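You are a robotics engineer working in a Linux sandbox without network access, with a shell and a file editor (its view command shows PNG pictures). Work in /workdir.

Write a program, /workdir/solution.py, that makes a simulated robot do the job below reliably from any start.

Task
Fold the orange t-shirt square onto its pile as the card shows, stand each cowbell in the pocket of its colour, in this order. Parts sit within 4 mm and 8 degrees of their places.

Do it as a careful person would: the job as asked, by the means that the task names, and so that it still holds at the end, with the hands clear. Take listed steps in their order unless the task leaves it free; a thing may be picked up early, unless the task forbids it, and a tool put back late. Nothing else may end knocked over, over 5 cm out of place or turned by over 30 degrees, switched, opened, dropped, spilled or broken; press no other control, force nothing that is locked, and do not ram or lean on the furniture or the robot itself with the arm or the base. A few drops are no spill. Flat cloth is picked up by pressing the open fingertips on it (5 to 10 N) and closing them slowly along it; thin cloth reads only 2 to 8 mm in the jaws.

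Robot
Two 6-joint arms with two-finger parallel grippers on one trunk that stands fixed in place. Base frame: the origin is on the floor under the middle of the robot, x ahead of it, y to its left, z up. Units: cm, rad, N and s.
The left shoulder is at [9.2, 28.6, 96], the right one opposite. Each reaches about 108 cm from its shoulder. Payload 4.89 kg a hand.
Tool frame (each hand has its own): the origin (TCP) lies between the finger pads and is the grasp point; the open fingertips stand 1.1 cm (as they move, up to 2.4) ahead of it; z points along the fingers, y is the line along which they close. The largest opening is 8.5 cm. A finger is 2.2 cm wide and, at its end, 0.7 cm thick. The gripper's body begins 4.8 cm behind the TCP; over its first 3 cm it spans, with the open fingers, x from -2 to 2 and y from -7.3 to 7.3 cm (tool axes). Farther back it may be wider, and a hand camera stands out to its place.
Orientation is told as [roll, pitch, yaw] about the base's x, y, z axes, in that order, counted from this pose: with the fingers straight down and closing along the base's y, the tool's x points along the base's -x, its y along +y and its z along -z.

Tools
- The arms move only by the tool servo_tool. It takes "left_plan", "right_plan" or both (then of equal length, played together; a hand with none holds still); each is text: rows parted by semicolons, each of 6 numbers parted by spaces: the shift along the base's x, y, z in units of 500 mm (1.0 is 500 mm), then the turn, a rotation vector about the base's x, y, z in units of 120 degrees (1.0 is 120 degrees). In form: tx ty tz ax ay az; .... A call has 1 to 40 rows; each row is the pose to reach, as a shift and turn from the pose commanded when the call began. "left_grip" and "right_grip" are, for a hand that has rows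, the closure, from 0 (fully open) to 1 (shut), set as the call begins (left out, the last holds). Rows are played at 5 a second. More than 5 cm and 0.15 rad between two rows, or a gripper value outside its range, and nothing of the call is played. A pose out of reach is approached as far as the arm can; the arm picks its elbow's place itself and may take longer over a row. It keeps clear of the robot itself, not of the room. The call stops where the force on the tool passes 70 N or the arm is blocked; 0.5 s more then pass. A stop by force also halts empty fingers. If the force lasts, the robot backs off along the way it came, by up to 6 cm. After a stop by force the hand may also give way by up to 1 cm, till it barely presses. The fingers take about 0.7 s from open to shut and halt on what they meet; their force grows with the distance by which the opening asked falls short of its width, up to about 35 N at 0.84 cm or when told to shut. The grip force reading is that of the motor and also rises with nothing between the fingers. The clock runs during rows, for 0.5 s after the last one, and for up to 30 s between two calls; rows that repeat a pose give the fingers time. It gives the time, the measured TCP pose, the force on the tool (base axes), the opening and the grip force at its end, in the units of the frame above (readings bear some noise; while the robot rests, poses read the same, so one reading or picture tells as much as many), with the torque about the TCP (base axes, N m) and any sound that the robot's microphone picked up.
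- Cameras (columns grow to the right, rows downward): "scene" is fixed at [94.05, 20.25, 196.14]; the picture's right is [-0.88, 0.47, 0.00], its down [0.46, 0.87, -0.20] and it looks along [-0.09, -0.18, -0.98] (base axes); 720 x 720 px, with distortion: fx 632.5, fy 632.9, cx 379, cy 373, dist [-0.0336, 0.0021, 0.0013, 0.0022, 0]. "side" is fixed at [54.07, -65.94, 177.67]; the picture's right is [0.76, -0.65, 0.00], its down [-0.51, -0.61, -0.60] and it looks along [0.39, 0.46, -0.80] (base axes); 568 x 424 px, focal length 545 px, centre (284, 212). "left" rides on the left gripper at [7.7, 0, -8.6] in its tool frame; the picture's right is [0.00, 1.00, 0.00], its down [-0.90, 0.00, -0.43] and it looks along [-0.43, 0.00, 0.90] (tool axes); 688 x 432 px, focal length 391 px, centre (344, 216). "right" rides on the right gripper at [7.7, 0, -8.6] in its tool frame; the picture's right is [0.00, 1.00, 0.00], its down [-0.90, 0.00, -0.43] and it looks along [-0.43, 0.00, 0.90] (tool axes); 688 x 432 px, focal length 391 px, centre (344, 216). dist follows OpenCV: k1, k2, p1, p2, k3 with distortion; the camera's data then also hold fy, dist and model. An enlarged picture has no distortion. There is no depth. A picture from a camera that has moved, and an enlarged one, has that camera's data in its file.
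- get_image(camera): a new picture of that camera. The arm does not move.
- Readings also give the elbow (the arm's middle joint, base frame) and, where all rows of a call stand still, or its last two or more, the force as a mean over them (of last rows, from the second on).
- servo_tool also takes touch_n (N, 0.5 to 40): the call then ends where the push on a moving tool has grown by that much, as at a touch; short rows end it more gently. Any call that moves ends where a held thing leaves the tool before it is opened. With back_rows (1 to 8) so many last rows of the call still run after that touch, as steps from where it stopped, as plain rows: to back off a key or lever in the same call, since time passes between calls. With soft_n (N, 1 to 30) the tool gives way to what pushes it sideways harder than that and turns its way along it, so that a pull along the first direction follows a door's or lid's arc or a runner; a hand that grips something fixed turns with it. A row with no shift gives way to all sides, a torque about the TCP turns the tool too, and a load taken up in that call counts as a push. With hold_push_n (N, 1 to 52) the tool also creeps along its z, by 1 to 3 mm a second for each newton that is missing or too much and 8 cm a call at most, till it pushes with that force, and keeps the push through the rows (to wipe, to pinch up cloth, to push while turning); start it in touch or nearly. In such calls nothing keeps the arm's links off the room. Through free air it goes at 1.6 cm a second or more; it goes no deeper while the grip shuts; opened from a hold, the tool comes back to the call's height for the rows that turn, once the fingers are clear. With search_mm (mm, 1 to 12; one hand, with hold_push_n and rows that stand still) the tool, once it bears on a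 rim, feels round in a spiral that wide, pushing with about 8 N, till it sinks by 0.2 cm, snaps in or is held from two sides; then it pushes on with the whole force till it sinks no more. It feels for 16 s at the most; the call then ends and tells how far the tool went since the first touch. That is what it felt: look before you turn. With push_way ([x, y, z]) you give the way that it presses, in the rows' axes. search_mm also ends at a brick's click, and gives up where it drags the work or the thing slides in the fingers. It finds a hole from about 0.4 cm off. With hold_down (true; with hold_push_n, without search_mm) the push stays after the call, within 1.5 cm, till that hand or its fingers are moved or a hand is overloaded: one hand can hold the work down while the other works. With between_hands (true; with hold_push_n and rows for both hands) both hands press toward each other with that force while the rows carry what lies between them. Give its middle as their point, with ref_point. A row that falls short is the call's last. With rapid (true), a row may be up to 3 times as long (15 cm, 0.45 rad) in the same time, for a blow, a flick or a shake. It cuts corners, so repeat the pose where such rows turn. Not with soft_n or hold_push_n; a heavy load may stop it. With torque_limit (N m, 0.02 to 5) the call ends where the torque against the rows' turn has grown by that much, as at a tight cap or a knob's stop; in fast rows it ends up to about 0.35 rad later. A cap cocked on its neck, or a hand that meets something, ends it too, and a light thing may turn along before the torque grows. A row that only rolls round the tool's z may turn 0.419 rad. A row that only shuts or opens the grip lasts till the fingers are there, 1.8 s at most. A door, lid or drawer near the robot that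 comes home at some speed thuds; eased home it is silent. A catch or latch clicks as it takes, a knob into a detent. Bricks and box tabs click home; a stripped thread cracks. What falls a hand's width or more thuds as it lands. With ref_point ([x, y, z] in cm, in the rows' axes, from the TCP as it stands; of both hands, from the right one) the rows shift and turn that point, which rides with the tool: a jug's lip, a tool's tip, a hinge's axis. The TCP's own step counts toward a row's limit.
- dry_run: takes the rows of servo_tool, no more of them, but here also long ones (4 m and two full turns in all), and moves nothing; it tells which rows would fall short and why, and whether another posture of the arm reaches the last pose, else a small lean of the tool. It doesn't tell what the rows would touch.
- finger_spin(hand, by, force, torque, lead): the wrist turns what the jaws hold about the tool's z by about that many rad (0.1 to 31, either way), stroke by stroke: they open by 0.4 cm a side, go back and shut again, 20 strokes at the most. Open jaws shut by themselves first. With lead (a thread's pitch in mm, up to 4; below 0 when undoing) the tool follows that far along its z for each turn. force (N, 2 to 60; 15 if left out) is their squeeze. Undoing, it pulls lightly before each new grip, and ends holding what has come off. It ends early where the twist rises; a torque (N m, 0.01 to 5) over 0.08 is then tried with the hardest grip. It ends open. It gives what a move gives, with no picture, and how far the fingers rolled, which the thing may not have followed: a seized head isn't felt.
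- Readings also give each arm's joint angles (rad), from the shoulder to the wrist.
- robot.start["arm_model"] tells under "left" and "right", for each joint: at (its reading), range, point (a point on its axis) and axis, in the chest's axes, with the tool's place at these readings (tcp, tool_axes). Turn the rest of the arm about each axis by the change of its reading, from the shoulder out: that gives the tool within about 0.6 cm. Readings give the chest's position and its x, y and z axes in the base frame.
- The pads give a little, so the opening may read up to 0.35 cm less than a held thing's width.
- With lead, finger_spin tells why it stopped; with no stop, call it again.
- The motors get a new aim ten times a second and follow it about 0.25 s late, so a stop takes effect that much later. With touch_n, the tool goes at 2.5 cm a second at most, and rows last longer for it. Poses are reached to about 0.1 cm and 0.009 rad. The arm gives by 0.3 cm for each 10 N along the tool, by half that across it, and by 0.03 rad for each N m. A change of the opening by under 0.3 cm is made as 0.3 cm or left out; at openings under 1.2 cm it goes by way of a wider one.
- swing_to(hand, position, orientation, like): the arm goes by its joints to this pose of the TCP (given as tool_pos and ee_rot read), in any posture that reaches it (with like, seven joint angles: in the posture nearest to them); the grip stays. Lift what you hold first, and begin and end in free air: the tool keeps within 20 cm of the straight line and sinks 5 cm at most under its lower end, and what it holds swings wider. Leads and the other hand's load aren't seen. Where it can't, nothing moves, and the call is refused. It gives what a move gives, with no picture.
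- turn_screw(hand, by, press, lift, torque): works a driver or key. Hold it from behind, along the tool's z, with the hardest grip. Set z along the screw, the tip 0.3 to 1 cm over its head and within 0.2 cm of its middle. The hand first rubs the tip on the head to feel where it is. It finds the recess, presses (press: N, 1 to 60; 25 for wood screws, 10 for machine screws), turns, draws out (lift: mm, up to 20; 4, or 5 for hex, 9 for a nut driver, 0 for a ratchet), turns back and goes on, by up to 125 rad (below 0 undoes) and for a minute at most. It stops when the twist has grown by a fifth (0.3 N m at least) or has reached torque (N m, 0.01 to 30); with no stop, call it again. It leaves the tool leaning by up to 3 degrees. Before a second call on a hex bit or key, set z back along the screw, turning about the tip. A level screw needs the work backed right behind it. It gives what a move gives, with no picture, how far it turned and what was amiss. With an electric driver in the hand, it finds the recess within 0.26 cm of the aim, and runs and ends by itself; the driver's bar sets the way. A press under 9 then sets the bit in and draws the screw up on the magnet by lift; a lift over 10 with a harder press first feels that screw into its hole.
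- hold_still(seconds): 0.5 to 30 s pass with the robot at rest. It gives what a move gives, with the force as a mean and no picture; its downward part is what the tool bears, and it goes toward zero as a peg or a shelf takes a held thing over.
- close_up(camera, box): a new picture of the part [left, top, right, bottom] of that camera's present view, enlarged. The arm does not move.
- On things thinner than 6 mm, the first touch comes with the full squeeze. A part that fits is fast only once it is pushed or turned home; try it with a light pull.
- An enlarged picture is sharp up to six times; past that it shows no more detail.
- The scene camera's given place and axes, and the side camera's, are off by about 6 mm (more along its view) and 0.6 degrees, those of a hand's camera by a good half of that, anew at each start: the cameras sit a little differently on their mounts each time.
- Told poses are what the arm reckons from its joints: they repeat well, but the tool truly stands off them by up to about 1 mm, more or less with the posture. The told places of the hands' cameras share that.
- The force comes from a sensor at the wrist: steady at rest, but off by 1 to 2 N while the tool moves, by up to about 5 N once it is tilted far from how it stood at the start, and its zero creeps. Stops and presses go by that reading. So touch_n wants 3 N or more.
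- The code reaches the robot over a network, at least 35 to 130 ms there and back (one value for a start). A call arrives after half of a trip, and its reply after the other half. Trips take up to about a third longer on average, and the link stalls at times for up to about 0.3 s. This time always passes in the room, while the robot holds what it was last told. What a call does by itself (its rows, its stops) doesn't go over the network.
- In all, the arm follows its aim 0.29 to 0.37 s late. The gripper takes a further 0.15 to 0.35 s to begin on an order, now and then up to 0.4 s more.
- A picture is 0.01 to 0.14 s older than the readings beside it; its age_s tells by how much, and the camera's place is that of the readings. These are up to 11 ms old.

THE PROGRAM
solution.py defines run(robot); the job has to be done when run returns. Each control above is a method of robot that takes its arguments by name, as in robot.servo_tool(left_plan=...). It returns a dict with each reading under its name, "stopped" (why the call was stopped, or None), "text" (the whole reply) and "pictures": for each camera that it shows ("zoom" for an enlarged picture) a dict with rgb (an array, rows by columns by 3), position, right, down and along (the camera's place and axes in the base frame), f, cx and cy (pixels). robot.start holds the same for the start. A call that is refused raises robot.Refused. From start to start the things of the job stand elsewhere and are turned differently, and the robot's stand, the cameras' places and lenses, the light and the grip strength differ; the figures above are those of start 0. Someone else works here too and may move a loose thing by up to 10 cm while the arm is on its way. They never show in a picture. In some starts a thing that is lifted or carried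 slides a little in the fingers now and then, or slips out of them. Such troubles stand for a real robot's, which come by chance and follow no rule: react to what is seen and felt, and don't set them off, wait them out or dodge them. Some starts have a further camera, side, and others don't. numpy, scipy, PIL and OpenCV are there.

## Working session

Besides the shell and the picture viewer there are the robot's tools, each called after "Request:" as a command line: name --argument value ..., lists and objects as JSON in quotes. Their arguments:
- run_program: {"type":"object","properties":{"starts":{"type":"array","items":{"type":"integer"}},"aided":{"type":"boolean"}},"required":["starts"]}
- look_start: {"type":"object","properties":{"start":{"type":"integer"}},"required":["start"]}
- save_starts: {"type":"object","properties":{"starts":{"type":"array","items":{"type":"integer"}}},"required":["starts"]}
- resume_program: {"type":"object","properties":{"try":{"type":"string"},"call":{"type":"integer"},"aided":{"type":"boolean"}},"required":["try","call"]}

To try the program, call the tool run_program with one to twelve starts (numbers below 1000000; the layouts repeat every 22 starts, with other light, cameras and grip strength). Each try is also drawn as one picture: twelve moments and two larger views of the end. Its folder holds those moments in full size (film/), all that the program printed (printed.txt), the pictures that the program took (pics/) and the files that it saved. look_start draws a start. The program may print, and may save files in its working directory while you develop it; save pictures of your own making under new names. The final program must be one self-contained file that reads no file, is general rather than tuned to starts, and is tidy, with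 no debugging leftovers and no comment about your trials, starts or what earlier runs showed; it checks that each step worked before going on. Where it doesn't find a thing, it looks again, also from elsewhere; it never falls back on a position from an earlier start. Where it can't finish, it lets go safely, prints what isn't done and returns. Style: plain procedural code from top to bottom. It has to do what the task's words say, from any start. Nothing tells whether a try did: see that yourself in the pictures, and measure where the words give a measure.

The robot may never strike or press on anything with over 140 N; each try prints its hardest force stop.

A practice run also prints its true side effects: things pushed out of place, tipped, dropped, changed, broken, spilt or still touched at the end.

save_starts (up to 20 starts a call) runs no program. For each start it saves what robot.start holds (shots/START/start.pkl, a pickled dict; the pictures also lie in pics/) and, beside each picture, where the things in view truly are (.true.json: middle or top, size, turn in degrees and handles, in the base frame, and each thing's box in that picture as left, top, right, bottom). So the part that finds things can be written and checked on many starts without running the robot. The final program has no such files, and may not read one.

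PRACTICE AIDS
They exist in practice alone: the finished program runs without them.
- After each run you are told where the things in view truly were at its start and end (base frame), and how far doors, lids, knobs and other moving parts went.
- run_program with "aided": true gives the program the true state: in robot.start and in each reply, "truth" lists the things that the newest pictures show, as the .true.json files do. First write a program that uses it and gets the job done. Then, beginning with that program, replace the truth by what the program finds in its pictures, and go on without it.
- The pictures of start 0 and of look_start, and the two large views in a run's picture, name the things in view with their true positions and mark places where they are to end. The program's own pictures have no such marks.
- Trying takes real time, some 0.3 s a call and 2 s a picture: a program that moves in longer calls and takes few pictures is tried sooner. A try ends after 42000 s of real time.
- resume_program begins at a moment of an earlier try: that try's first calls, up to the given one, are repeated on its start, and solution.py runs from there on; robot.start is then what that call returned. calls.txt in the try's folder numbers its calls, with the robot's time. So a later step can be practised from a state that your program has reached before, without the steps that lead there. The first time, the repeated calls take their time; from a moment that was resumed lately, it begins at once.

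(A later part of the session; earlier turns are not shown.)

```bash
cd /workdir; cat src/b_see.py; cat src/z_dev.py; cat src/x_survey.py
```

```text
# ---------------------------------------------------------------- pictures

def in_table_frame(picture, camera):
    """A picture's data in the table's frame. A hand's camera is placed by what it saw of its fingers."""
    shot = dict(picture, camera=camera, position=state["axes"].T @ (picture["position"] - state["origin"]))
    for name in ("right", "down", "along"):
        shot[name] = state["axes"].T @ picture[name]
    if camera in state["mount"]:
        position, turn = measured(camera)
        shot["position"] = position + turn @ state["mount"][camera]
    return shot


def take(camera):
    reply = state["reply"] = state["robot"].get_image(camera=camera)
    return in_table_frame(reply["pictures"][camera], camera)


def pixels(shot, points):
    """Where points fall in a picture, as column and row."""
    ray = points - shot["position"]
    depth = np.maximum(ray @ shot["along"], 1e-3)
    x, y = np.clip(ray @ shot["right"] / depth, -3, 3), np.clip(ray @ shot["down"] / depth, -3, 3)
    if shot.get("dist") is not None:
        k1, k2, p1, p2, k3 = shot["dist"]
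        r2 = x * x + y * y
        gain = 1 + k1 * r2 + k2 * r2 ** 2 + k3 * r2 ** 3
        x, y = x * gain + 2 * p1 * x * y + p2 * (r2 + 2 * x * x), y * gain + p1 * (r2 + 2 * y * y) + 2 * p2 * x * y
    return np.stack([shot["f"] * x + shot["cx"] - 0.5, shot.get("fy", shot["f"]) * y + shot["cy"] - 0.5], -1)


def plan_view(shot, middle, half, height=0.0, scale=6):
    """A picture redrawn as a map of the plane at this height; x runs down the rows, y along the columns."""
    half = np.broadcast_to(half, 2)
    axes = [middle[i] - half[i] + np.arange(int(2 * half[i] * scale) + 1) / scale for i in (0, 1)]
    places = np.stack(np.meshgrid(*axes, indexing="ij"), -1)
    where = pixels(shot, np.dstack([places, np.full(places.shape[:2], height)])).astype(np.float32)
    clear = np.ones(shot["rgb"].shape[:2], np.uint8)
    if shot["camera"] in HANDS:
        for side in (-1, 1):
            fingers = np.array([(0.28, 0.25), (0.32, 0.13), (0.44, 0.13), (0.72, 0.38), (1.0, 0.44), (1.0, 0.6), (0.42, 0.6)])
            cv2.fillPoly(clear, [(fingers * (side, 1) * shot["f"] + (shot["cx"], shot["cy"])).astype(np.int32)], 0)
    rgb = cv2.remap(cv2.GaussianBlur(shot["rgb"], (0, 0), 0.8), where, None, cv2.INTER_LINEAR)
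    logs = np.log(rgb.astype(np.float32) + 3)
    return {"rgb": rgb, "places": places, "scale": scale, "light": logs.mean(-1),
            "seen": cv2.remap(clear, where, None, cv2.INTER_NEAREST) > 0,
            "chroma": logs[..., ::2] - logs[..., 1:2] - state["tint"].get(shot["camera"], 0.0)}


def note_tint(shot, middle, half):
    """Takes the table top, the bluest large thing in view, as a camera's colour reference."""
    state["tint"].pop(shot["camera"], None)
    view = plan_view(shot, middle, half, scale=2)
    chroma = view["chroma"][view["seen"] & (view["light"] > np.log(45))]
    blueness = 2 * chroma[:, 1] - chroma[:, 0]
    low, high = np.percentile(blueness, [85, 96])
    tint = np.median(chroma[(blueness > low) & (blueness < high)], 0)
    state["tint"][shot["camera"]] = np.median(chroma[np.linalg.norm(chroma - tint, axis=1) < 0.15], 0)


def opened(mask, size):
    disc = cv2.getStructuringElement(cv2.MORPH_ELLIPSE, (int(size) | 1, int(size) | 1))
    return cv2.morphologyEx(mask.astype(np.uint8), cv2.MORPH_OPEN, disc) > 0


def grown(mask, size):
    disc = cv2.getStructuringElement(cv2.MORPH_ELLIPSE, (int(size) | 1, int(size) | 1))
    return cv2.dilate(mask.astype(np.uint8), disc) > 0


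def blobs(mask, least):
    """The connected parts of a mask with at least so many pixels, largest first."""
    _, labels, stats, _ = cv2.connectedComponentsWithStats(mask.astype(np.uint8))
    return [labels == i + 1 for i in np.argsort(-stats[1:, 4]) if stats[i + 1, 4] >= least]


def edge_field(shot):
    """For each pixel the edge's strength (0 to 1) and its direction, as a vector at twice the angle."""
    if "edges" not in shot:
        logs = np.log(cv2.GaussianBlur(shot["rgb"].astype(np.float32), (0, 0), 1.1) + 12)
        light = logs.mean(-1, keepdims=True)
        channels = light + 2.0 * (logs - light)
        dx, dy = (cv2.Sobel(channels, -1, *order) / 8 for order in ((1, 0), (0, 1)))
        field = np.dstack([(dy * dy - dx * dx).mean(-1), (-2 * dx * dy).mean(-1)])
        strength = np.linalg.norm(field, axis=-1, keepdims=True) ** 0.5 + 1e-6
        shot["edges"] = field / strength / (strength + 0.05)
    return shot["edges"]


def pieces(corners, closed=False, length=0.3):
    """A line through these corners, cut into short pieces."""
    corners = np.array([*corners, *corners[:closed]], float)
    run = np.concatenate([[0], np.cumsum(np.linalg.norm(np.diff(corners, axis=0), axis=1))])
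    marks = np.linspace(0, run[-1], int(run[-1] / length) + 2)
    points = np.stack([np.interp(marks, run, corners[:, i]) for i in range(3)], 1)
    return np.stack([points[:-1], points[1:]], 1)


def edge_match(shot, outline, shifts):
    """How well an outline, under each of the shifts, lies on the picture's edges."""
    ends = pixels(shot, outline)
    run = (ends[:, 1] - ends[:, 0]) @ (1, 1j)
    way = run ** 2 / (np.abs(run) ** 2 + 1e-9)
    weight = np.abs(run) / np.abs(run).sum()
    found = cv2.remap(edge_field(shot), pixels(shot, outline.mean(1) + shifts[:, None]).astype(np.float32), None, cv2.INTER_LINEAR)
    return found[..., 0] @ (way.real * weight) + found[..., 1] @ (way.imag * weight)


def grid(span, step, dimensions=2):
    marks = np.arange(-round(span / step), round(span / step) + 1) * step
    return np.stack(np.meshgrid(*[marks] * dimensions, *[[0.0]] * (3 - dimensions)), -1).reshape(-1, 3)


def best_fit(shot, outline_at, place, yaws, span, step):
    """The score, place and yaw at which an outline fits best, searched first widely and then finely."""
    best = (-1.0, place, 0.0)
    for _ in range(3):
        shifts = grid(span, step)
        for yaw in yaws:
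            scores = edge_match(shot, outline_at(place, yaw), shifts)
            if scores.max() > best[0]:
                best = scores.max(), place + shifts[np.argmax(scores), :2], yaw
        score, place, yaw = best
        span, step, yaws = step, step / 2.5, yaw + (yaws[1] - yaws[0]) * np.array([-0.8, -0.4, 0, 0.4, 0.8])
        best = (-1.0, place, yaw)
    return score, place, yaw


def note_mount(hand, picture):
    """Finds where a hand's camera really sits, from the edges of the open fingers in its picture."""
    turn = state["axes"] @ measured(hand)[1]
    shot = dict(picture, position=CAMERA_MOUNT, **{name: turn.T @ picture[name] for name in ("right", "down", "along")})
    lines = ([(1.1, 4.44, 1.0), (1.1, 4.44, -2.65)], [(1.1, 4.96, 1.0), (1.1, 4.96, -2.65), (1.1, 4.44, -2.65)],
             [(1.1, 4.96, 1.1), (1.1, 4.26, 1.1)], [(-1.0, 4.26, 0.6), (-1.0, 4.26, -1.85)],
             [(0.8, 4.26, 1.02), (-0.7, 4.26, 1.02)])
    outline = np.vstack([pieces(np.multiply(line, (1, side, 1))) for line in lines for side in (-1, 1)])
    shift = np.zeros(3)
    for span, step in ((1.2, 0.1), (0.14, 0.02)):
        shifts = shift + grid(span, step, 3)
        scores = edge_match(shot, outline, shifts)
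        shift = shifts[np.argmax(scores)]
    if scores.max() > 0.5:
        state["mount"][hand] = CAMERA_MOUNT - shift


def look_pose(hand, place, distance, slant=15.0, yaw=None):
    """A pose whose camera sees the place from this distance, in the picture's free upper half."""
    if yaw is None:
        yaw = bearing(place - state["shoulder"][hand][:2])
    for slant in np.arange(slant, 60, 3):
        turn = grip_turn(yaw, slant - 17)
        eye = np.array([*(place - distance * np.sin(np.radians(slant)) * heading(yaw)),
                        distance * np.cos(np.radians(slant))])
        pose = eye - turn @ CAMERA_MOUNT, turn
        if posture(hand, pose)[0] > 1.5:
            break
    return pose


def look(hand, place, distance, slant=15.0, yaw=None):
    travel({hand: look_pose(hand, np.asarray(place, float), distance, slant, yaw)}, {hand: OPEN})
    return take(hand)


# ---------------------------------------------------------------- the table

def top_and_rim(view):
    """The table's blue top, and whatever is as warm in colour as its wooden rim."""
    top = view["seen"] & (np.linalg.norm(view["chroma"], axis=-1) < 0.2) & (view["light"] > np.log(30))
    return opened(top, 1.5 * view["scale"]), view["seen"] & (view["chroma"][..., 0] > 0.3)


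def table_edge(view, axis):
    """Where the table's front edge (axis 0) or left end (axis 1) lies, and how many cm of it show."""
    top, rim = top_and_rim(view)
    inward, gap = (1, -1)[axis], round(0.6 * view["scale"])
    counts = (np.roll(top, -inward * gap, axis) & np.roll(rim, inward * gap, axis)).sum(1 - axis)
    counts[:gap + 1] = counts[-gap - 1:] = 0
    best = np.argmax(counts)
    near = slice(max(best - 2 * gap, 0), best + 2 * gap + 1)
    offsets = view["places"].mean(1 - axis)[near, axis]
    return np.average(offsets, weights=counts[near] + 1e-6) - inward * TABLE_RIM, counts[best] / view["scale"]


def set_frame(corner, angle):
    state["origin"], state["axes"] = np.array([*corner, TABLE_TOP]), about_z(angle)
    state["shoulder"] = {hand: state["axes"].T @ ((6.0, 42.0 * SIDE[hand], 96.0) - state["origin"]) for hand in HANDS}
    state["aim"] = {hand: measured(hand) for hand in HANDS}


def shift_frame(shift):
    set_frame((state["origin"] + state["axes"] @ (*shift, 0))[:2], bearing(state["axes"][:, 0]))


def find_table(picture):
    """Sets the frame roughly, from the scene camera's picture. Tells whether the table's corner was found."""
    set_frame((0.0, 0.0), 0.0)
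    shot = in_table_frame(picture, "scene")
    note_tint(shot, (85, -15), (55, 75))
    view = plan_view(shot, (90, -15), (75, 115), scale=3)
    top, rim = top_and_rim(view)
    edges = view["places"][grown(top, 3) & ~top & grown(rim, 5)]

    def sharpness(angle):
        return sum(np.sum(np.histogram(edges @ heading(angle + turn), np.arange(-220, 220, 0.7))[0] ** 2.0)
                   for turn in (0, 90))

    angle = max(np.arange(0, 90, 0.25), key=sharpness)
    spread = view["places"][blobs(top, 1)[0]]
    set_frame((0.0, 0.0), min(angle, angle - 90, key=lambda depth: np.std(spread @ heading(depth))))
    view = plan_view(in_table_frame(picture, "scene"), (45, -10), (75, 110), scale=4)
    (front, front_length), (end, end_length) = table_edge(view, 0), table_edge(view, 1)
    shift_frame((front, end))
    return front_length > 35 and end_length > 25


# ================================================================ dev only
import os, sys, time, pickle, traceback, builtins
LOG = open('log.txt', 'a')
DEV = {'n': 0, 't0': time.time(), 'shots': [], 'truth': {}, 'img': 0}
def log(*a):
    LOG.write(' '.join(str(np.round(x, 2).tolist()) if isinstance(x, (np.ndarray, float, np.floating)) else str(x) for x in a) + '\n'); LOG.flush()
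def print(*a):
    log('PRINT', *a); builtins.print(*a)
def which(): return int(os.getcwd().split('start')[-1].split('_')[0])
def callers():
    f = sys._getframe(2); out = []
    while f:
        n = f.f_code.co_name
        if n in ('run', 'run_core'): break
        if n not in ('call', 'play', 'move', '<dictcomp>', '<listcomp>', '<lambda>', 'take', 'take_core', 'wrapped'): out.append(n)
        f = f.f_back
    return '<'.join(out[:3])
def note_truth(r):
    t = r.get('truth')
    if t:
        if isinstance(t, dict): t = t['things']
        DEV['last_truth'] = t
        for x in t:
            n = x['name']
            if 'folded' in n: n = 'pile%d' % (x['centre'][2] > 76)
            DEV['truth'][n] = x
def tf(p): return (state['axes'].T @ (np.array([p[0], p[1], p[2] if len(p) > 2 else 74.]) - state['origin']))
def true(name):
    t = DEV['truth'][name]; return tf(t['centre']), t.get('yaw', 0) - bearing(state['axes'][:, 0]), t.get('tilt', 0)
class Proxy:
    def __init__(s, r): s.r = r; s.start = r.start; s.Refused = r.Refused; note_truth(r.start)
    def __getattr__(s, name):
        def call(**k):
            r = getattr(s.r, name)(**k); DEV['n'] += 1; note_truth(r)
            if name in ('servo_tool', 'hold_still'):
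                keep = state['reply']; state['reply'] = r
                hs = [h for h in HANDS if h + '_plan' in k] or HANDS
                extra = [l[:140] for l in r['text'].splitlines() if any(w in l for w in ('reach', 'clear', 'short', 'sound', 'body', 'heard'))]
                log('%03d' % DEV['n'], callers(), 't=%.1f' % r['time'], 'real=%d' % (time.time() - DEV['t0']), ('STOP ' + str(r['stopped'])[:50]) if r['stopped'] else '', extra or '',
                    *['| %s %s F%s w%.2f g%.0f' % (h[0], np.round(tips_of(measured(h), min(8.5, max(0, opening(h)))), 1).tolist(), np.round(r[h + '_contact_force'], 1).tolist(), opening(h), r[h + '_finger_force']) for h in hs])
                state['reply'] = keep
            return r
        return call
take_core = take
def take(camera, *a, **k):
    shot = take_core(camera, *a, **k); DEV['shot'] = shot
    DEV['shots'].append(dict(n=DEV['n'], by=callers(), tag=DEV.get('tag'), shot={k: v for k, v in shot.items() if k != 'rgb'}, truth=dict(DEV['truth']), origin=state['origin'], axes=state['axes'],
                             tint=dict(state['tint']), mount=dict(state['mount']), reply={k: v for k, v in state['reply'].items() if k not in ('pictures', 'truth', 'text')}))
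    pickle.dump(DEV['shots'], open('shots.pkl', 'wb'))
    return shot
def draw(name, view, marks=(), lines=()):
    o = view['rgb'].copy(); p0 = view['places'][0, 0]; sc = view['scale']
    P = lambda q: (int(round((q[1] - p0[1]) * sc)), int(round((q[0] - p0[0]) * sc)))
    for L in lines:
        cv2.polylines(o, [np.array([P(q) for q in L], np.int32)], True, (0, 255, 0), 1)
    for q in marks: cv2.circle(o, P(q), 3, (255, 0, 255), -1)
    o = np.ascontiguousarray(o[::-1, ::-1]); H, W = o.shape[:2]
    for g in range(-150, 100, 5):
        u, v = W - 1 - P((g, g))[0], H - 1 - P((g, g))[1]
        cv2.line(o, (u, H - 7), (u, H), (255, 255, 255), 1); cv2.line(o, (0, v), (7, v), (255, 255, 255), 1)
        if g % 10 == 0: cv2.putText(o, str(g), (u - 10, H - 10), 0, 0.35, (255, 255, 255), 1); cv2.putText(o, str(g), (9, v + 4), 0, 0.35, (255, 255, 255), 1)
    DEV['img'] += 1; cv2.imwrite('s%02d_%s.jpg' % (DEV['img'], name), o[..., ::-1])

BELLS = ("gold", "silver", "red", "green", "blue")
def near_hand(p): return min(HANDS, key=lambda h: np.linalg.norm(p[:2] - state['shoulder'][h][:2]) - 12 * (h == 'left'))
def only(h):
    o = 'left' if h == 'right' else 'right'
    if np.linalg.norm(state['aim'][o][0] - resting(o)[0]) > 3: travel({o: resting(o)})
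def best_yaw(h, p, yaw):
    return min((yaw, yaw + 180), key=lambda y: abs(wrap(y - bearing(p[:2] - state['shoulder'][h][:2]))))
def body():
    k = which()
    find_table(state['robot'].start['pictures']['scene'])
    DEV['tag'] = 'survey'
    travel({'left': look_pose('left', np.array([20., -28]), 52), 'right': look_pose('right', np.array([20., -88]), 52)} if state['shoulder']['left'][1] < 50 else {'left': resting('left'), 'right': look_pose('right', np.array([20., -28]), 52)})
    take('left'); take('right'); take('scene')
    DEV['tag'] = 'heap'; p = true('orange t-shirt')[0]; only('right'); look('right', p[:2], 38); 
    DEV['tag'] = 'pile'; p = true('pile1')[0] if 'pile1' in DEV['truth'] else np.array([18., -100]); look('right', p[:2], 40)
    p, yaw, _ = true('prize board'); h = near_hand(p); only(h); DEV['tag'] = 'board'
    look(h, p[:2], 30); look(h, p[:2], 26, 10, best_yaw(h, p, yaw))
    for c in BELLS:
        p, yaw, _ = true(c + ' cowbell'); h = near_hand(p); only(h)
        DEV['tag'] = 'bell ' + c; look(h, p[:2], 25, 5)
        y = best_yaw(h, p, yaw); R = grip_turn(y)
        DEV['tag'] = 'hover ' + c; travel({h: (np.array([p[0], p[1], 12.]), R)}); take(h)
    # lay two bells down
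    for c in ('silver', ('gold', 'red', 'green', 'blue')[k % 4]):
        p, yaw, _ = true(c + ' cowbell'); h = near_hand(p); only(h); y = best_yaw(h, p, yaw + 90); R = grip_turn(y, -25)
        g = tips_at(p, 2.0, R, 3.5)
        if not reaches(h, g): continue
        travel({h: g}, {h: 6}); set_fingers({h: 0}); DEV['tag'] = 'held ' + c; take(h)
        others = [true(n + ' cowbell')[0][:2] for n in BELLS if n != c]; B = true('prize board'); H = true('orange t-shirt')[0]
        cand = [np.array([x, yy]) for x in range(12, 45, 3) for yy in range(-60, -8, 3)]
        cand = [q for q in cand if min(np.linalg.norm(q - o) for o in others) > 9 and to_rectangle(q, B[0][:2], B[1], np.array([3.3, 13.5])) > 8 and np.linalg.norm(q - H[:2]) > 22 and np.linalg.norm(q - state['shoulder'][h][:2]) < 85]
        if not cand: set_fingers({h: 6}); continue
        q = min(cand, key=lambda q: np.linalg.norm(q - p[:2])); y2 = bearing(q - state['shoulder'][h][:2]) + (k * 37 + len(c) * 50) % 120 - 60
        move({h: [shifted(g, UP * 9), tips_at(q, 11, grip_turn(y2, -25), 3.5), tips_at(q, 2.8, grip_turn(y2, 36), 3.5)]}, hold=1); set_fingers({h: 7}, 4)
        DEV['tag'] = 'lying ' + c; look(h, q, 25, 5); look(h, q, 22, 20, y2 + 70)
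    DEV['tag'] = 'survey2'; h = near_hand(np.array([20., -28])); only(h); look(h, (20., -28), 52); travel({h: resting(h) for h in HANDS}); take('scene')
def run(robot):
    robot = Proxy(robot); state.update(robot=robot, reply=robot.start, tint={}, mount={})
    try: body()
    except Exception: log(traceback.format_exc())
```

```bash
cd /workdir; cat dl.py; cat tmp/t_bell.py; cat py.sh; cat mont.py
```

```text
import sys,glob,pickle,numpy as np,cv2,os
sys.path.insert(0,'/workdir')
from dev_util import tile,save
def core(*parts):
    G={}; exec(compile(''.join(open('/workdir/src/'+p).read() for p in parts),'core','exec'),G); return G
def shots(pat,tag=None,by=None):
    for d in sorted(glob.glob('/workdir/runs/'+pat)):
        if not os.path.exists(d+'/shots.pkl'): continue
        files=[f for f in sorted(glob.glob(d+'/pics/*.png'),key=lambda f:int(os.path.basename(f).split('_')[0])) if not os.path.basename(f).startswith('000_')]
        for i,s in enumerate(pickle.load(open(d+'/shots.pkl','rb'))):
            if tag and not (s['tag'] or '').startswith(tag): continue
            if by and by not in s['by']: continue
            f=files[i:i+1]
            if not f: continue
            s['shot']['rgb']=cv2.imread(f[0])[...,::-1].copy(); s['dir']=d; s['start']=int(d.split('start')[-1].split('_')[0]); s['file']=f[0]
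            yield s
def tru(s,name):
    t=s['truth'][name]; return s['axes'].T@(np.array(t['centre'])-s['origin']),t.get('yaw',0)-np.degrees(np.arctan2(s['axes'][1,0],s['axes'][0,0])),t.get('tilt',0)
def label(im,t): im=np.ascontiguousarray(im); cv2.putText(im,str(t),(3,13),0,.45,(255,255,0),1); return im
def setup(G,s,cal={}):
    """put the core's state to that of a saved shot; returns the shot, calibrated"""
    st=G['state']; st.clear(); h=s['shot']['camera']
    st.update(origin=s['origin'],axes=s['axes'],reply=s['reply'],tint=dict(s['tint']),mount=dict(s['mount']))
    G['set_frame'](s['origin'][:2],G['bearing'](s['axes'][:,0]))
    pic=dict(s['shot']); pic['position']=s['axes']@pic['position']+s['origin']
    for n in('right','down','along'): pic[n]=s['axes']@pic[n]
    if h!='scene' and h not in s['mount']:
        k=(s['dir'],h)
        if k not in cal:
            sv=[x for x in shots(os.path.basename(s['dir'])) if x['shot']['camera']==h]; sv=sv[1] if s['start']%22==16 and h=='left' and len(sv)>1 else sv[0]
            p2=dict(sv['shot'])
            for n in('right','down','along'): p2[n]=sv['axes']@p2[n]
            st['reply']=sv['reply']; G['note_mount'](h,p2); G['note_tint'](sv['shot'],(30,-60),(28,58)); cal[k]=(st['mount'][h],st['tint'][h]); st['reply']=s['reply']
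        st['mount'][h],st['tint'][h]=cal[k]
    return G['in_table_frame'](pic,h)
from dl import *
from scipy.optimize import minimize
import time
G=core('a_base.py','b_see.py'); globals().update(G)
A=np.radians(np.arange(0,360,15))
def ring(a,b,z,e): return np.stack([a*np.sign(np.cos(A))*np.abs(np.cos(A))**e,b*np.sign(np.sin(A))*np.abs(np.sin(A))**e,np.full(len(A),z)],1)
def outline(q,sh,place,yaw,rest):
    a0,b0,a1,b1,z1,a2,b2,z2,e,lx,lz,lr=q
    R=about_z(yaw)@{'standing':np.eye(3),'flat':Rotation.from_euler('zy',[90,94],degrees=True).as_matrix(),'edge':Rotation.from_euler('y',96,degrees=True).as_matrix()}[rest]
    body=np.vstack([ring(a0,b0,0,e),ring(a1,b1,z1,e),ring(a2,b2,z2,e)]); put=lambda P:(P-(0,0,2.95))@R.T
    B=put(body); off=np.array([*place,-B[:,2].min()]); B=B+off
    hull=cv2.convexHull(pixels(sh,B).astype(np.float32),returnPoints=False)[:,0]
    out=[pieces(B[hull],True)]
    if rest=='standing': out.append(pieces(B[-len(A):],True))
    L=pieces(put(np.array([(-lx,0,z2+.1),(-lx,0,lz-.25),(-lx+.25,0,lz),(lx-.25,0,lz),(lx,0,lz-.25),(lx,0,z2+.1)]))+off)
    n=np.cross(L[:,1]-L[:,0],L[:,0]-sh['position']); n=(n/np.linalg.norm(n,axis=1,keepdims=True)*lr)[:,None]
    return np.vstack(out+[L+n,L-n])
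S=[]
for s in shots('012_*'):
    t=s['tag'].split()
    if t[0] in('bell','hover','lying'):
        p,yaw,tilt=tru(s,t[1]+' cowbell'); S.append((s,setup(G,s),p,yaw,'standing' if p[2]>2 else 'flat'))
q=np.array([1.85,1.25,1.42,.95,3.95,1.2,.78,4.35,.55,.8,5.75,.15])
def fit(s,sh,p,yaw,rest,wide=False):
    ys=yaw+np.arange(-1,2)*5. if rest=='standing' and not wide else np.arange(0,180 if rest=='standing' else 360,10.)
    return best_fit(sh,lambda pl,y:outline(q,sh,pl,y,rest),p[:2]+(.6 if wide else 0),ys,1.2 if wide else .5,.15)
for it in range(2):
    T=S[it::3]; C=[fit(*x) for x in T]
    r=minimize(lambda q:-np.mean([edge_match(x[1],outline(q,x[1],c[1],c[2],x[4]),np.zeros((1,3)))[0] for x,c in zip(T,C)]),q,method='Powell',options=dict(xtol=.02,maxiter=1)); q=r.x; print(np.round(q,2).tolist(),r.fun)
E=[]
for x in S:
    s,sh,p,yaw,rest=x; t=time.time(); F={k:fit(s,sh,p,yaw,k,True) for k in('standing','flat','edge')}; c=F[rest]; e=c[1]-p[:2]; r_=sh['right'][:2]
    row=(e@r_,e@[r_[1],-r_[0]],wrap(c[2]-yaw,180),c[0],max(v[0] for k,v in F.items() if k!=rest)); E.append((s['tag'],rest,row))
    if np.hypot(*e)>.3 or row[3]<row[4]+.08 or (rest=='standing' and abs(row[2])>5): print(s['start'],s['tag'],rest,np.round(row,2),round(time.time()-t,2))
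for tag in('bell','hover','lying'):
    for col in('silver','gold','red','green','blue'):
        R=np.array([r for t,_,r in E if t==tag+' '+col]); print(tag,col,len(R),np.round(R.mean(0),2),np.round(R.std(0),2),round(R[:,3].min(),2))
#!/bin/bash
cd /workdir; PYTHONPATH=/workdir:$PYTHONPATH python3 "$@"
import sys,glob
from dev_util import *
# usage: mont.py ncols height file...
n=int(sys.argv[1]); H=int(sys.argv[2]); ims=[]
for f in sys.argv[3:]:
    im=cv2.imread(f)[...,::-1]; k=H/max(im.shape[:2]); im=cv2.resize(im,None,fx=k,fy=k,interpolation=cv2.INTER_AREA).copy()
    cv2.putText(im,f.replace('runs/','').replace('pics/','').replace('.png','').replace('.jpg','').replace('start',''),(3,14),0,0.5,(255,255,0),1); ims.append(im)
save('/workdir/tmp/a.jpg',tile(ims,n))
```

```bash
cd /workdir; cat exp/lib0.py exp/common.py exp/vis.py
```

```text
import time, json, pickle
import numpy as np, cv2
from scipy.spatial.transform import Rotation as Rot
R0=np.diag([-1.,1.,-1.])
S={}
def rot_of(r,h): return Rot.from_euler('xyz',r[h+'_ee_rot']).as_matrix()@R0
def ori(yaw=0,tilt=0,toward=0):
    ax=np.array([np.sin(np.radians(toward)),-np.cos(np.radians(toward)),0])
    return Rot.from_rotvec(ax*np.radians(tilt)).as_matrix()@Rot.from_euler('z',yaw,degrees=True).as_matrix()@R0
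import os
LOG=open('log.txt','a')
def print(*a,**k):
    LOG.write(' '.join(str(x) for x in a)+'\n'); LOG.flush()
def note(r,tag=''):
    S['r']=r
    if r.get('truth'): S['truth']=r['truth']
    print(f"{tag} t={r.get('time')} real={time.time()-S['t0']:.0f} stop={str(r.get('stopped'))[:40]} {[l[:150] for l in r['text'].splitlines() if 'reach' in l or 'clear' in l or 'short' in l or 'sound' in l]}",*[f"{h[0]} {r[h+'_tool_pos']} F{r[h+'_contact_force']} w{r[h+'_gripper_width']} g{r[h+'_finger_force']}" for h in('left','right') if h+'_tool_pos' in r],flush=True)
    return r
def init(robot):
    S['robot']=robot; S['t0']=time.time(); r=robot.start; note(r,'start'); sync()
def sync(hs=('left','right')):
    for h in hs: S[h]=(np.array(S['r'][h+'_tool_pos']),rot_of(S['r'],h))
def rows(h,poses):
    p0,Ra=S[h]
    return '; '.join(' '.join('%.5f'%v for v in [*((p-p0)/50),*(Rot.from_matrix(R@Ra.T).as_rotvec()/np.radians(120))]) for p,R in poses)
def play(plans,tag='',**kw):
    n=len(next(iter(plans.values())))
    for i in range(0,n,40):
        a={h+'_plan':rows(h,P[i:i+40]) for h,P in plans.items()}
        r=note(S['robot'].servo_tool(**a,**kw),tag)
        if r['stopped'] or 'out of reach' in r['text']:
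            sync(list(plans)); return r
        for h,P in plans.items(): S[h]=P[min(i+40,n)-1]
    return r
def line(a,b,n):
    rv=Rot.from_matrix(b[1]@a[1].T).as_rotvec()
    return [(a[0]+(b[0]-a[0])*k/n,Rot.from_rotvec(rv*k/n).as_matrix()@a[1]) for k in range(1,n+1)]
def move(step=4.5,n=1,hold=0,tag='',left=None,right=None,**kw):
    G={}
    for h,g in (('left',left),('right',right)):
        if g is None: continue
        if not isinstance(g,tuple): g=(g,S[h][1])
        G[h]=(np.array(g[0],float),g[1])
        n=max(n,int(np.ceil(np.linalg.norm(G[h][0]-S[h][0])/step)),int(np.ceil(Rot.from_matrix(G[h][1]@S[h][1].T).magnitude()/0.14)))
    return play({h:line(S[h],g,n)+[g]*hold for h,g in G.items()},tag,**kw)
def grip(h,g,n=4,**kw): return play({h:[S[h]]*n},'grip',**{h+'_grip':g},**kw)
def pic(c):
    r=S['robot'].get_image(camera=c)
    if r.get('truth'): S['truth']=r['truth']
    return r['pictures'][c]
def things():
    t=S['truth']
    if isinstance(t,dict): t=t['things']
    return {x['name']:x for x in t}

def ahead(w): return 2.4-(5.67-np.sqrt(32.5-(w/2-0.6)**2))
def heapframe():
    oc=np.array(things()['orange t-shirt']['own_corners'])[:,:2]
    a,b=np.array([88.3,-21.7]),np.array([87.4,-3.0])
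    th=np.arctan2(*(oc[3]-oc[2])[::-1])-np.arctan2(*(b-a)[::-1])
    M=np.array([[np.cos(th),-np.sin(th)],[np.sin(th),np.cos(th)]])
    return (lambda p: M@(np.array(p)-a)+oc[2]), np.degrees(th)
def sh():
    t=things().get('orange t-shirt'); print('   SHIRT',{k:t[k] for k in('centre','own_corners','neck','lies_open','top_z')} if t else None)
def at(xy,z,R,w=0): return (np.array([xy[0],xy[1],z])-R[:,2]*ahead(w),R)
def zoom(c,P,half):
    cam=S['robot'].start['pictures'].get(c) or pic(c); q=np.array(P)-cam['position']; d=q@cam['along']
    u=cam['cx']+cam['f']*(q@cam['right'])/d; v=cam['cy']+cam['f']*(q@cam['down'])/d; h=half*cam['f']/d
    H,W=cam['rgb'].shape[:2]
    try:
        r=S['robot'].close_up(camera=c,box=[int(max(0,u-h)),int(max(0,v-h)),int(min(W,u+h)),int(min(H,v+h))])
        if r.get('truth'): S['truth']=r['truth']
        return r['pictures']['zoom']
    except Exception as e: print('zoom',e)
def project(cam,P):
    P=np.asarray(P,float); q=P-np.asarray(cam['position'])
    z=q@np.asarray(cam['along']); z=np.where(z>1e-3,z,np.nan)
    x=q@np.asarray(cam['right'])/z; y=q@np.asarray(cam['down'])/z
    if cam.get('dist') is not None:
        k1,k2,p1,p2,k3=cam['dist']; r2=x*x+y*y; g=1+k1*r2+k2*r2*r2+k3*r2**3
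        x,y=x*g+2*p1*x*y+p2*(r2+2*x*x),y*g+p1*(r2+2*y*y)+2*p2*x*y
    return np.stack([cam['f']*x+cam['cx'],cam.get('fy',cam['f'])*y+cam['cy']],-1)
def ortho(cam,z,x0,x1,y0,y1,res):
    xs=x1-(np.arange(int((x1-x0)*res))+.5)/res; ys=y1-(np.arange(int((y1-y0)*res))+.5)/res
    X,Y=np.meshgrid(xs,ys,indexing='ij')
    uv=np.nan_to_num(project(cam,np.stack([X,Y,np.full_like(X,z)],-1)),nan=-10).astype(np.float32)-0.5
    return cv2.remap(cam['rgb'],uv[...,0],uv[...,1],cv2.INTER_LINEAR)
def snap(name,c=(76,-12),half=32,z=74.3):
    cam=zoom('scene',[c[0],c[1],z],half*1.2); res=10
    o=ortho(cam,z,c[0]-half,c[0]+half,c[1]-half,c[1]+half,res)
    t=things().get('orange t-shirt')
    for k,q in enumerate(t['own_corners']+[t['neck']] if t else []):
        cv2.circle(o,(int((c[1]+half-q[1])*res),int((c[0]+half-q[0])*res)),3,(0,255,0),-1)
    for g in range(-200,200,10):
        u=int((c[1]+half-g)*res); v=int((c[0]+half-g)*res)
        cv2.line(o,(u,0),(u,8),(255,255,255),1); cv2.line(o,(0,v),(8,v),(255,255,255),1)
        cv2.putText(o,str(g),(u-8,22),0,0.4,(255,255,255),1); cv2.putText(o,str(g),(10,v+4),0,0.4,(255,255,255),1)
    S['n']=S.get('n',0)+1
    cv2.imwrite('s%02d_%s.jpg'%(S['n'],name),o[...,::-1]); sh()
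def which(): return int(os.getcwd().split('start')[-1].split('_')[0])
def path(tag='',step=4.5,hold=0,grips={},**W):
    """W: hand -> list of poses, same length"""
    kw={k:v for k,v in W.items() if k not in('left','right')}; W={h:v for h,v in W.items() if h in('left','right')}
    out={h:[] for h in W}; cur={h:S[h] for h in W}
    for i in range(len(next(iter(W.values())))):
        n=1
        for h in W:
            g=W[h][i]; n=max(n,int(np.ceil(np.linalg.norm(g[0]-cur[h][0])/step)),int(np.ceil(Rot.from_matrix(g[1]@cur[h][1].T).magnitude()/0.14)))
        for h in W: out[h]+=line(cur[h],W[h][i],n); cur[h]=W[h][i]
    for h in W: out[h]+=[cur[h]]*hold
    return play(out,tag,**kw)
MOCK=os.environ.get('MOCK')
def tip(h): return S[h][0]+S[h][1][:,2]*2.4
def pair(x,z,half,y0,fwd,inw=15):
    Rf=ori(0,fwd,0)@R0.T
    return at((x,y0+half),z,Rf@ori(-90,inw,-90)),at((x,y0-half),z,Rf@ori(90,inw,90))
def go(L,tag,**kw): return path(tag,left=[a for a,b in L],right=[b for a,b in L],**kw)
def G(w): return float(np.clip(1-w/8.5,0,1))
def back(h,d,up=0): return (S[h][0]-S[h][1][:,2]*d+UP*up,S[h][1])
def yawof(h): y=S[h][1][:,1]; return np.degrees(np.arctan2(-y[0],y[1]))
def away(**kw):
    path('away',left=[back('left',4,2),back('left',4,8),(np.array([46,45,103.]),ori(yawof('left')))],right=[back('right',4,2),back('right',4,8),(np.array([46,-50,103.]),ori(yawof('right')))],**kw)
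def release(w=3.0,hands=('left','right')):
    play({h:[(S[h][0]+UP*0.06*(i+1),S[h][1]) for i in range(3)] for h in hands},'open',**{h+'_grip':G(w) for h in hands})
def pinch(w,z=None,press=0.0,**A):
    """A: hand -> (xy,R)"""
    z=z or {}; Z=lambda h:z.get(h,74.2)
    path('over',**{h:[at(p,Z(h)+9,R,w)] for h,(p,R) in A.items()},**{h+'_grip':G(w) for h in A})
    path('down',step=3,hold=1,**{h:[at(p,Z(h)+1.5,R,w),at(p,Z(h)-0.1-press,R,w)] for h,(p,R) in A.items()})
    for h in A: pic(h)
    move(n=4,tag='shut',**{h:at(p,Z(h)-0.15-press,R) for h,(p,R) in A.items()},**{h+'_grip':1 for h in A})
    for h in A: pic(h)
def shift_bell(name,to):
    b=things()[name+' cowbell']; c=b['centre']; yaw=(b['yaw']+90)%180-90; R=ori(yaw)
    path('bell',left=[(np.array([c[0],c[1],92]),R),(np.array([c[0],c[1],77.3]),R)],left_grip=G(5.5),hold=1)
    grip('left',1,1)
    path('bell',left=[(np.array([c[0],c[1],88]),R),(np.array([*to,88]),R),(np.array([*to,79]),R),(np.array([*to,77.3]),R)],hold=1)
    grip('left',G(5),1); move(left=[*to,95])
def oc():
    t=things()['orange t-shirt']; return np.array(t['own_corners'])[:,:2],np.array(t['neck'])[:2]
def stage1(y0,xe):
    F,th=heapframe(); pl,pr=F((85.3,-4.2)),F((89.6,-23.4))
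    move(left=at(pl+[0,3],92,ori(th-90,15,th-90),5),right=at(pr-[0,3],92,ori(th+52,15,th+52),5))
    pinch(5.0,dict(left=74.35,right=74.4),left=(pl,ori(th-90,15,th-90)),right=(pr,ori(th+52,15,th+52)))
    a=(np.array([pl[0],pl[1]+1,95.]),S['left'][1]); b=(np.array([pr[0],pr[1]-1,95.]),S['right'][1]); h0=22
    go([(a,b),pair(62,108,h0,y0,0,25),pair(xe-6,106,h0,y0,0),pair(xe-5,98,h0,y0,0),pair(xe+12,90,h0,y0,0),pair(xe+29,85,h0,y0,20),pair(xe+29,82,h0-1,y0,25),pair(xe+22,75,h0-2,y0,25)],'lay1',step=4.2)
    release(3.5); away(); snap('lay1',(70,y0))
def orange(rgb):
    f=cv2.GaussianBlur(rgb,(0,0),1).astype(float)+1; g=f[...,1]/f[...,0]; b=f[...,2]/f[...,0]
    m=(g<.62)&(g>.3)&(b<.45)&(f[...,0]>40)
    return m
def sil(cam,c,z=74.4,half=34,name=None,res=8,cut=None):
    if MOCK and name in("pile","top","patted"): return np.array([[0,0],[1,1],[0,1.]])
    o=ortho(cam,z,c[0]-half,c[0]+half,c[1]-half,c[1]+half,res)
    f=cv2.GaussianBlur(o,(0,0),1).astype(float)+1; g=f[...,1]/f[...,0]; b=f[...,2]/f[...,0]
    m=(g<.76)&(g>.25)&(b<.62)&(f[...,0]>30)
    m[max(0,int((c[0]+half-54.9)*res)):]=False
    m=cv2.morphologyEx(m.astype(np.uint8),cv2.MORPH_OPEN,np.ones((3,3)))
    dark=(f.mean(2)<110)&(f[...,2]>f[...,1]*1.02)&(f[...,0]>f[...,1]*.93)|(f.min(2)>170); m|=dark&(cv2.dilate(m,np.ones((13,13)))>0)&(cv2.morphologyEx(m,cv2.MORPH_CLOSE,np.ones((25,25)))>0)
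    m=cv2.morphologyEx(m.astype(np.uint8),cv2.MORPH_CLOSE,np.ones((3,3)))
    m=cv2.morphologyEx(m,cv2.MORPH_OPEN,np.ones((5,5)))
    cs=cv2.findContours(m,cv2.RETR_EXTERNAL,cv2.CHAIN_APPROX_NONE)[0]
    cs=[k for k in cs if cv2.contourArea(k)>100*res*res]
    k=max(cs,key=lambda k:cv2.pointPolygonTest(k,(half*res*1.,half*res*1.),True))
    P=np.stack([c[0]+half-(k[:,0,1]+.5)/res,c[1]+half-(k[:,0,0]+.5)/res],1)
    if name:
        o=o.copy(); cv2.drawContours(o,[k],-1,(0,255,0),1)
        for gg in range(-200,200,5):
            u=int((c[1]+half-gg)*res); v=int((c[0]+half-gg)*res)
            cv2.line(o,(u,0),(u,8),(255,255,255),1); cv2.line(o,(0,v),(8,v),(255,255,255),1)
            if gg%10==0: cv2.putText(o,str(gg),(u-8,22),0,0.4,(255,255,255),1); cv2.putText(o,str(gg),(10,v+4),0,0.4,(255,255,255),1)
        S['n']=S.get('n',0)+1; cv2.imwrite('s%02d_%s.jpg'%(S['n'],name),o[...,::-1])
    return P
def lean(R,tipp,h,margin=1.2,w=0):
    d=np.array([*(np.array(tipp[:2])-BASE[h][:2]),0]); d/=np.linalg.norm(d); ax=np.cross(d,UP)
    for a in range(0,80,2):
        Q=Rot.from_rotvec(ax*np.radians(a)).as_matrix()@R; p=np.array(tipp)-Q[:,2]*ahead(w)
        if arm(h,p,Q)['spare']>margin: break
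    return p,Q
_path=path
def path(tag='',**kw):
    for h in('left','right'):
        if h in kw: kw[h]=[q if arm(h,*q)['spare']>1.2 else lean(q[1],q[0]+q[1][:,2]*2.4,h) for q in kw[h]]
    return _path(tag,**kw)
```

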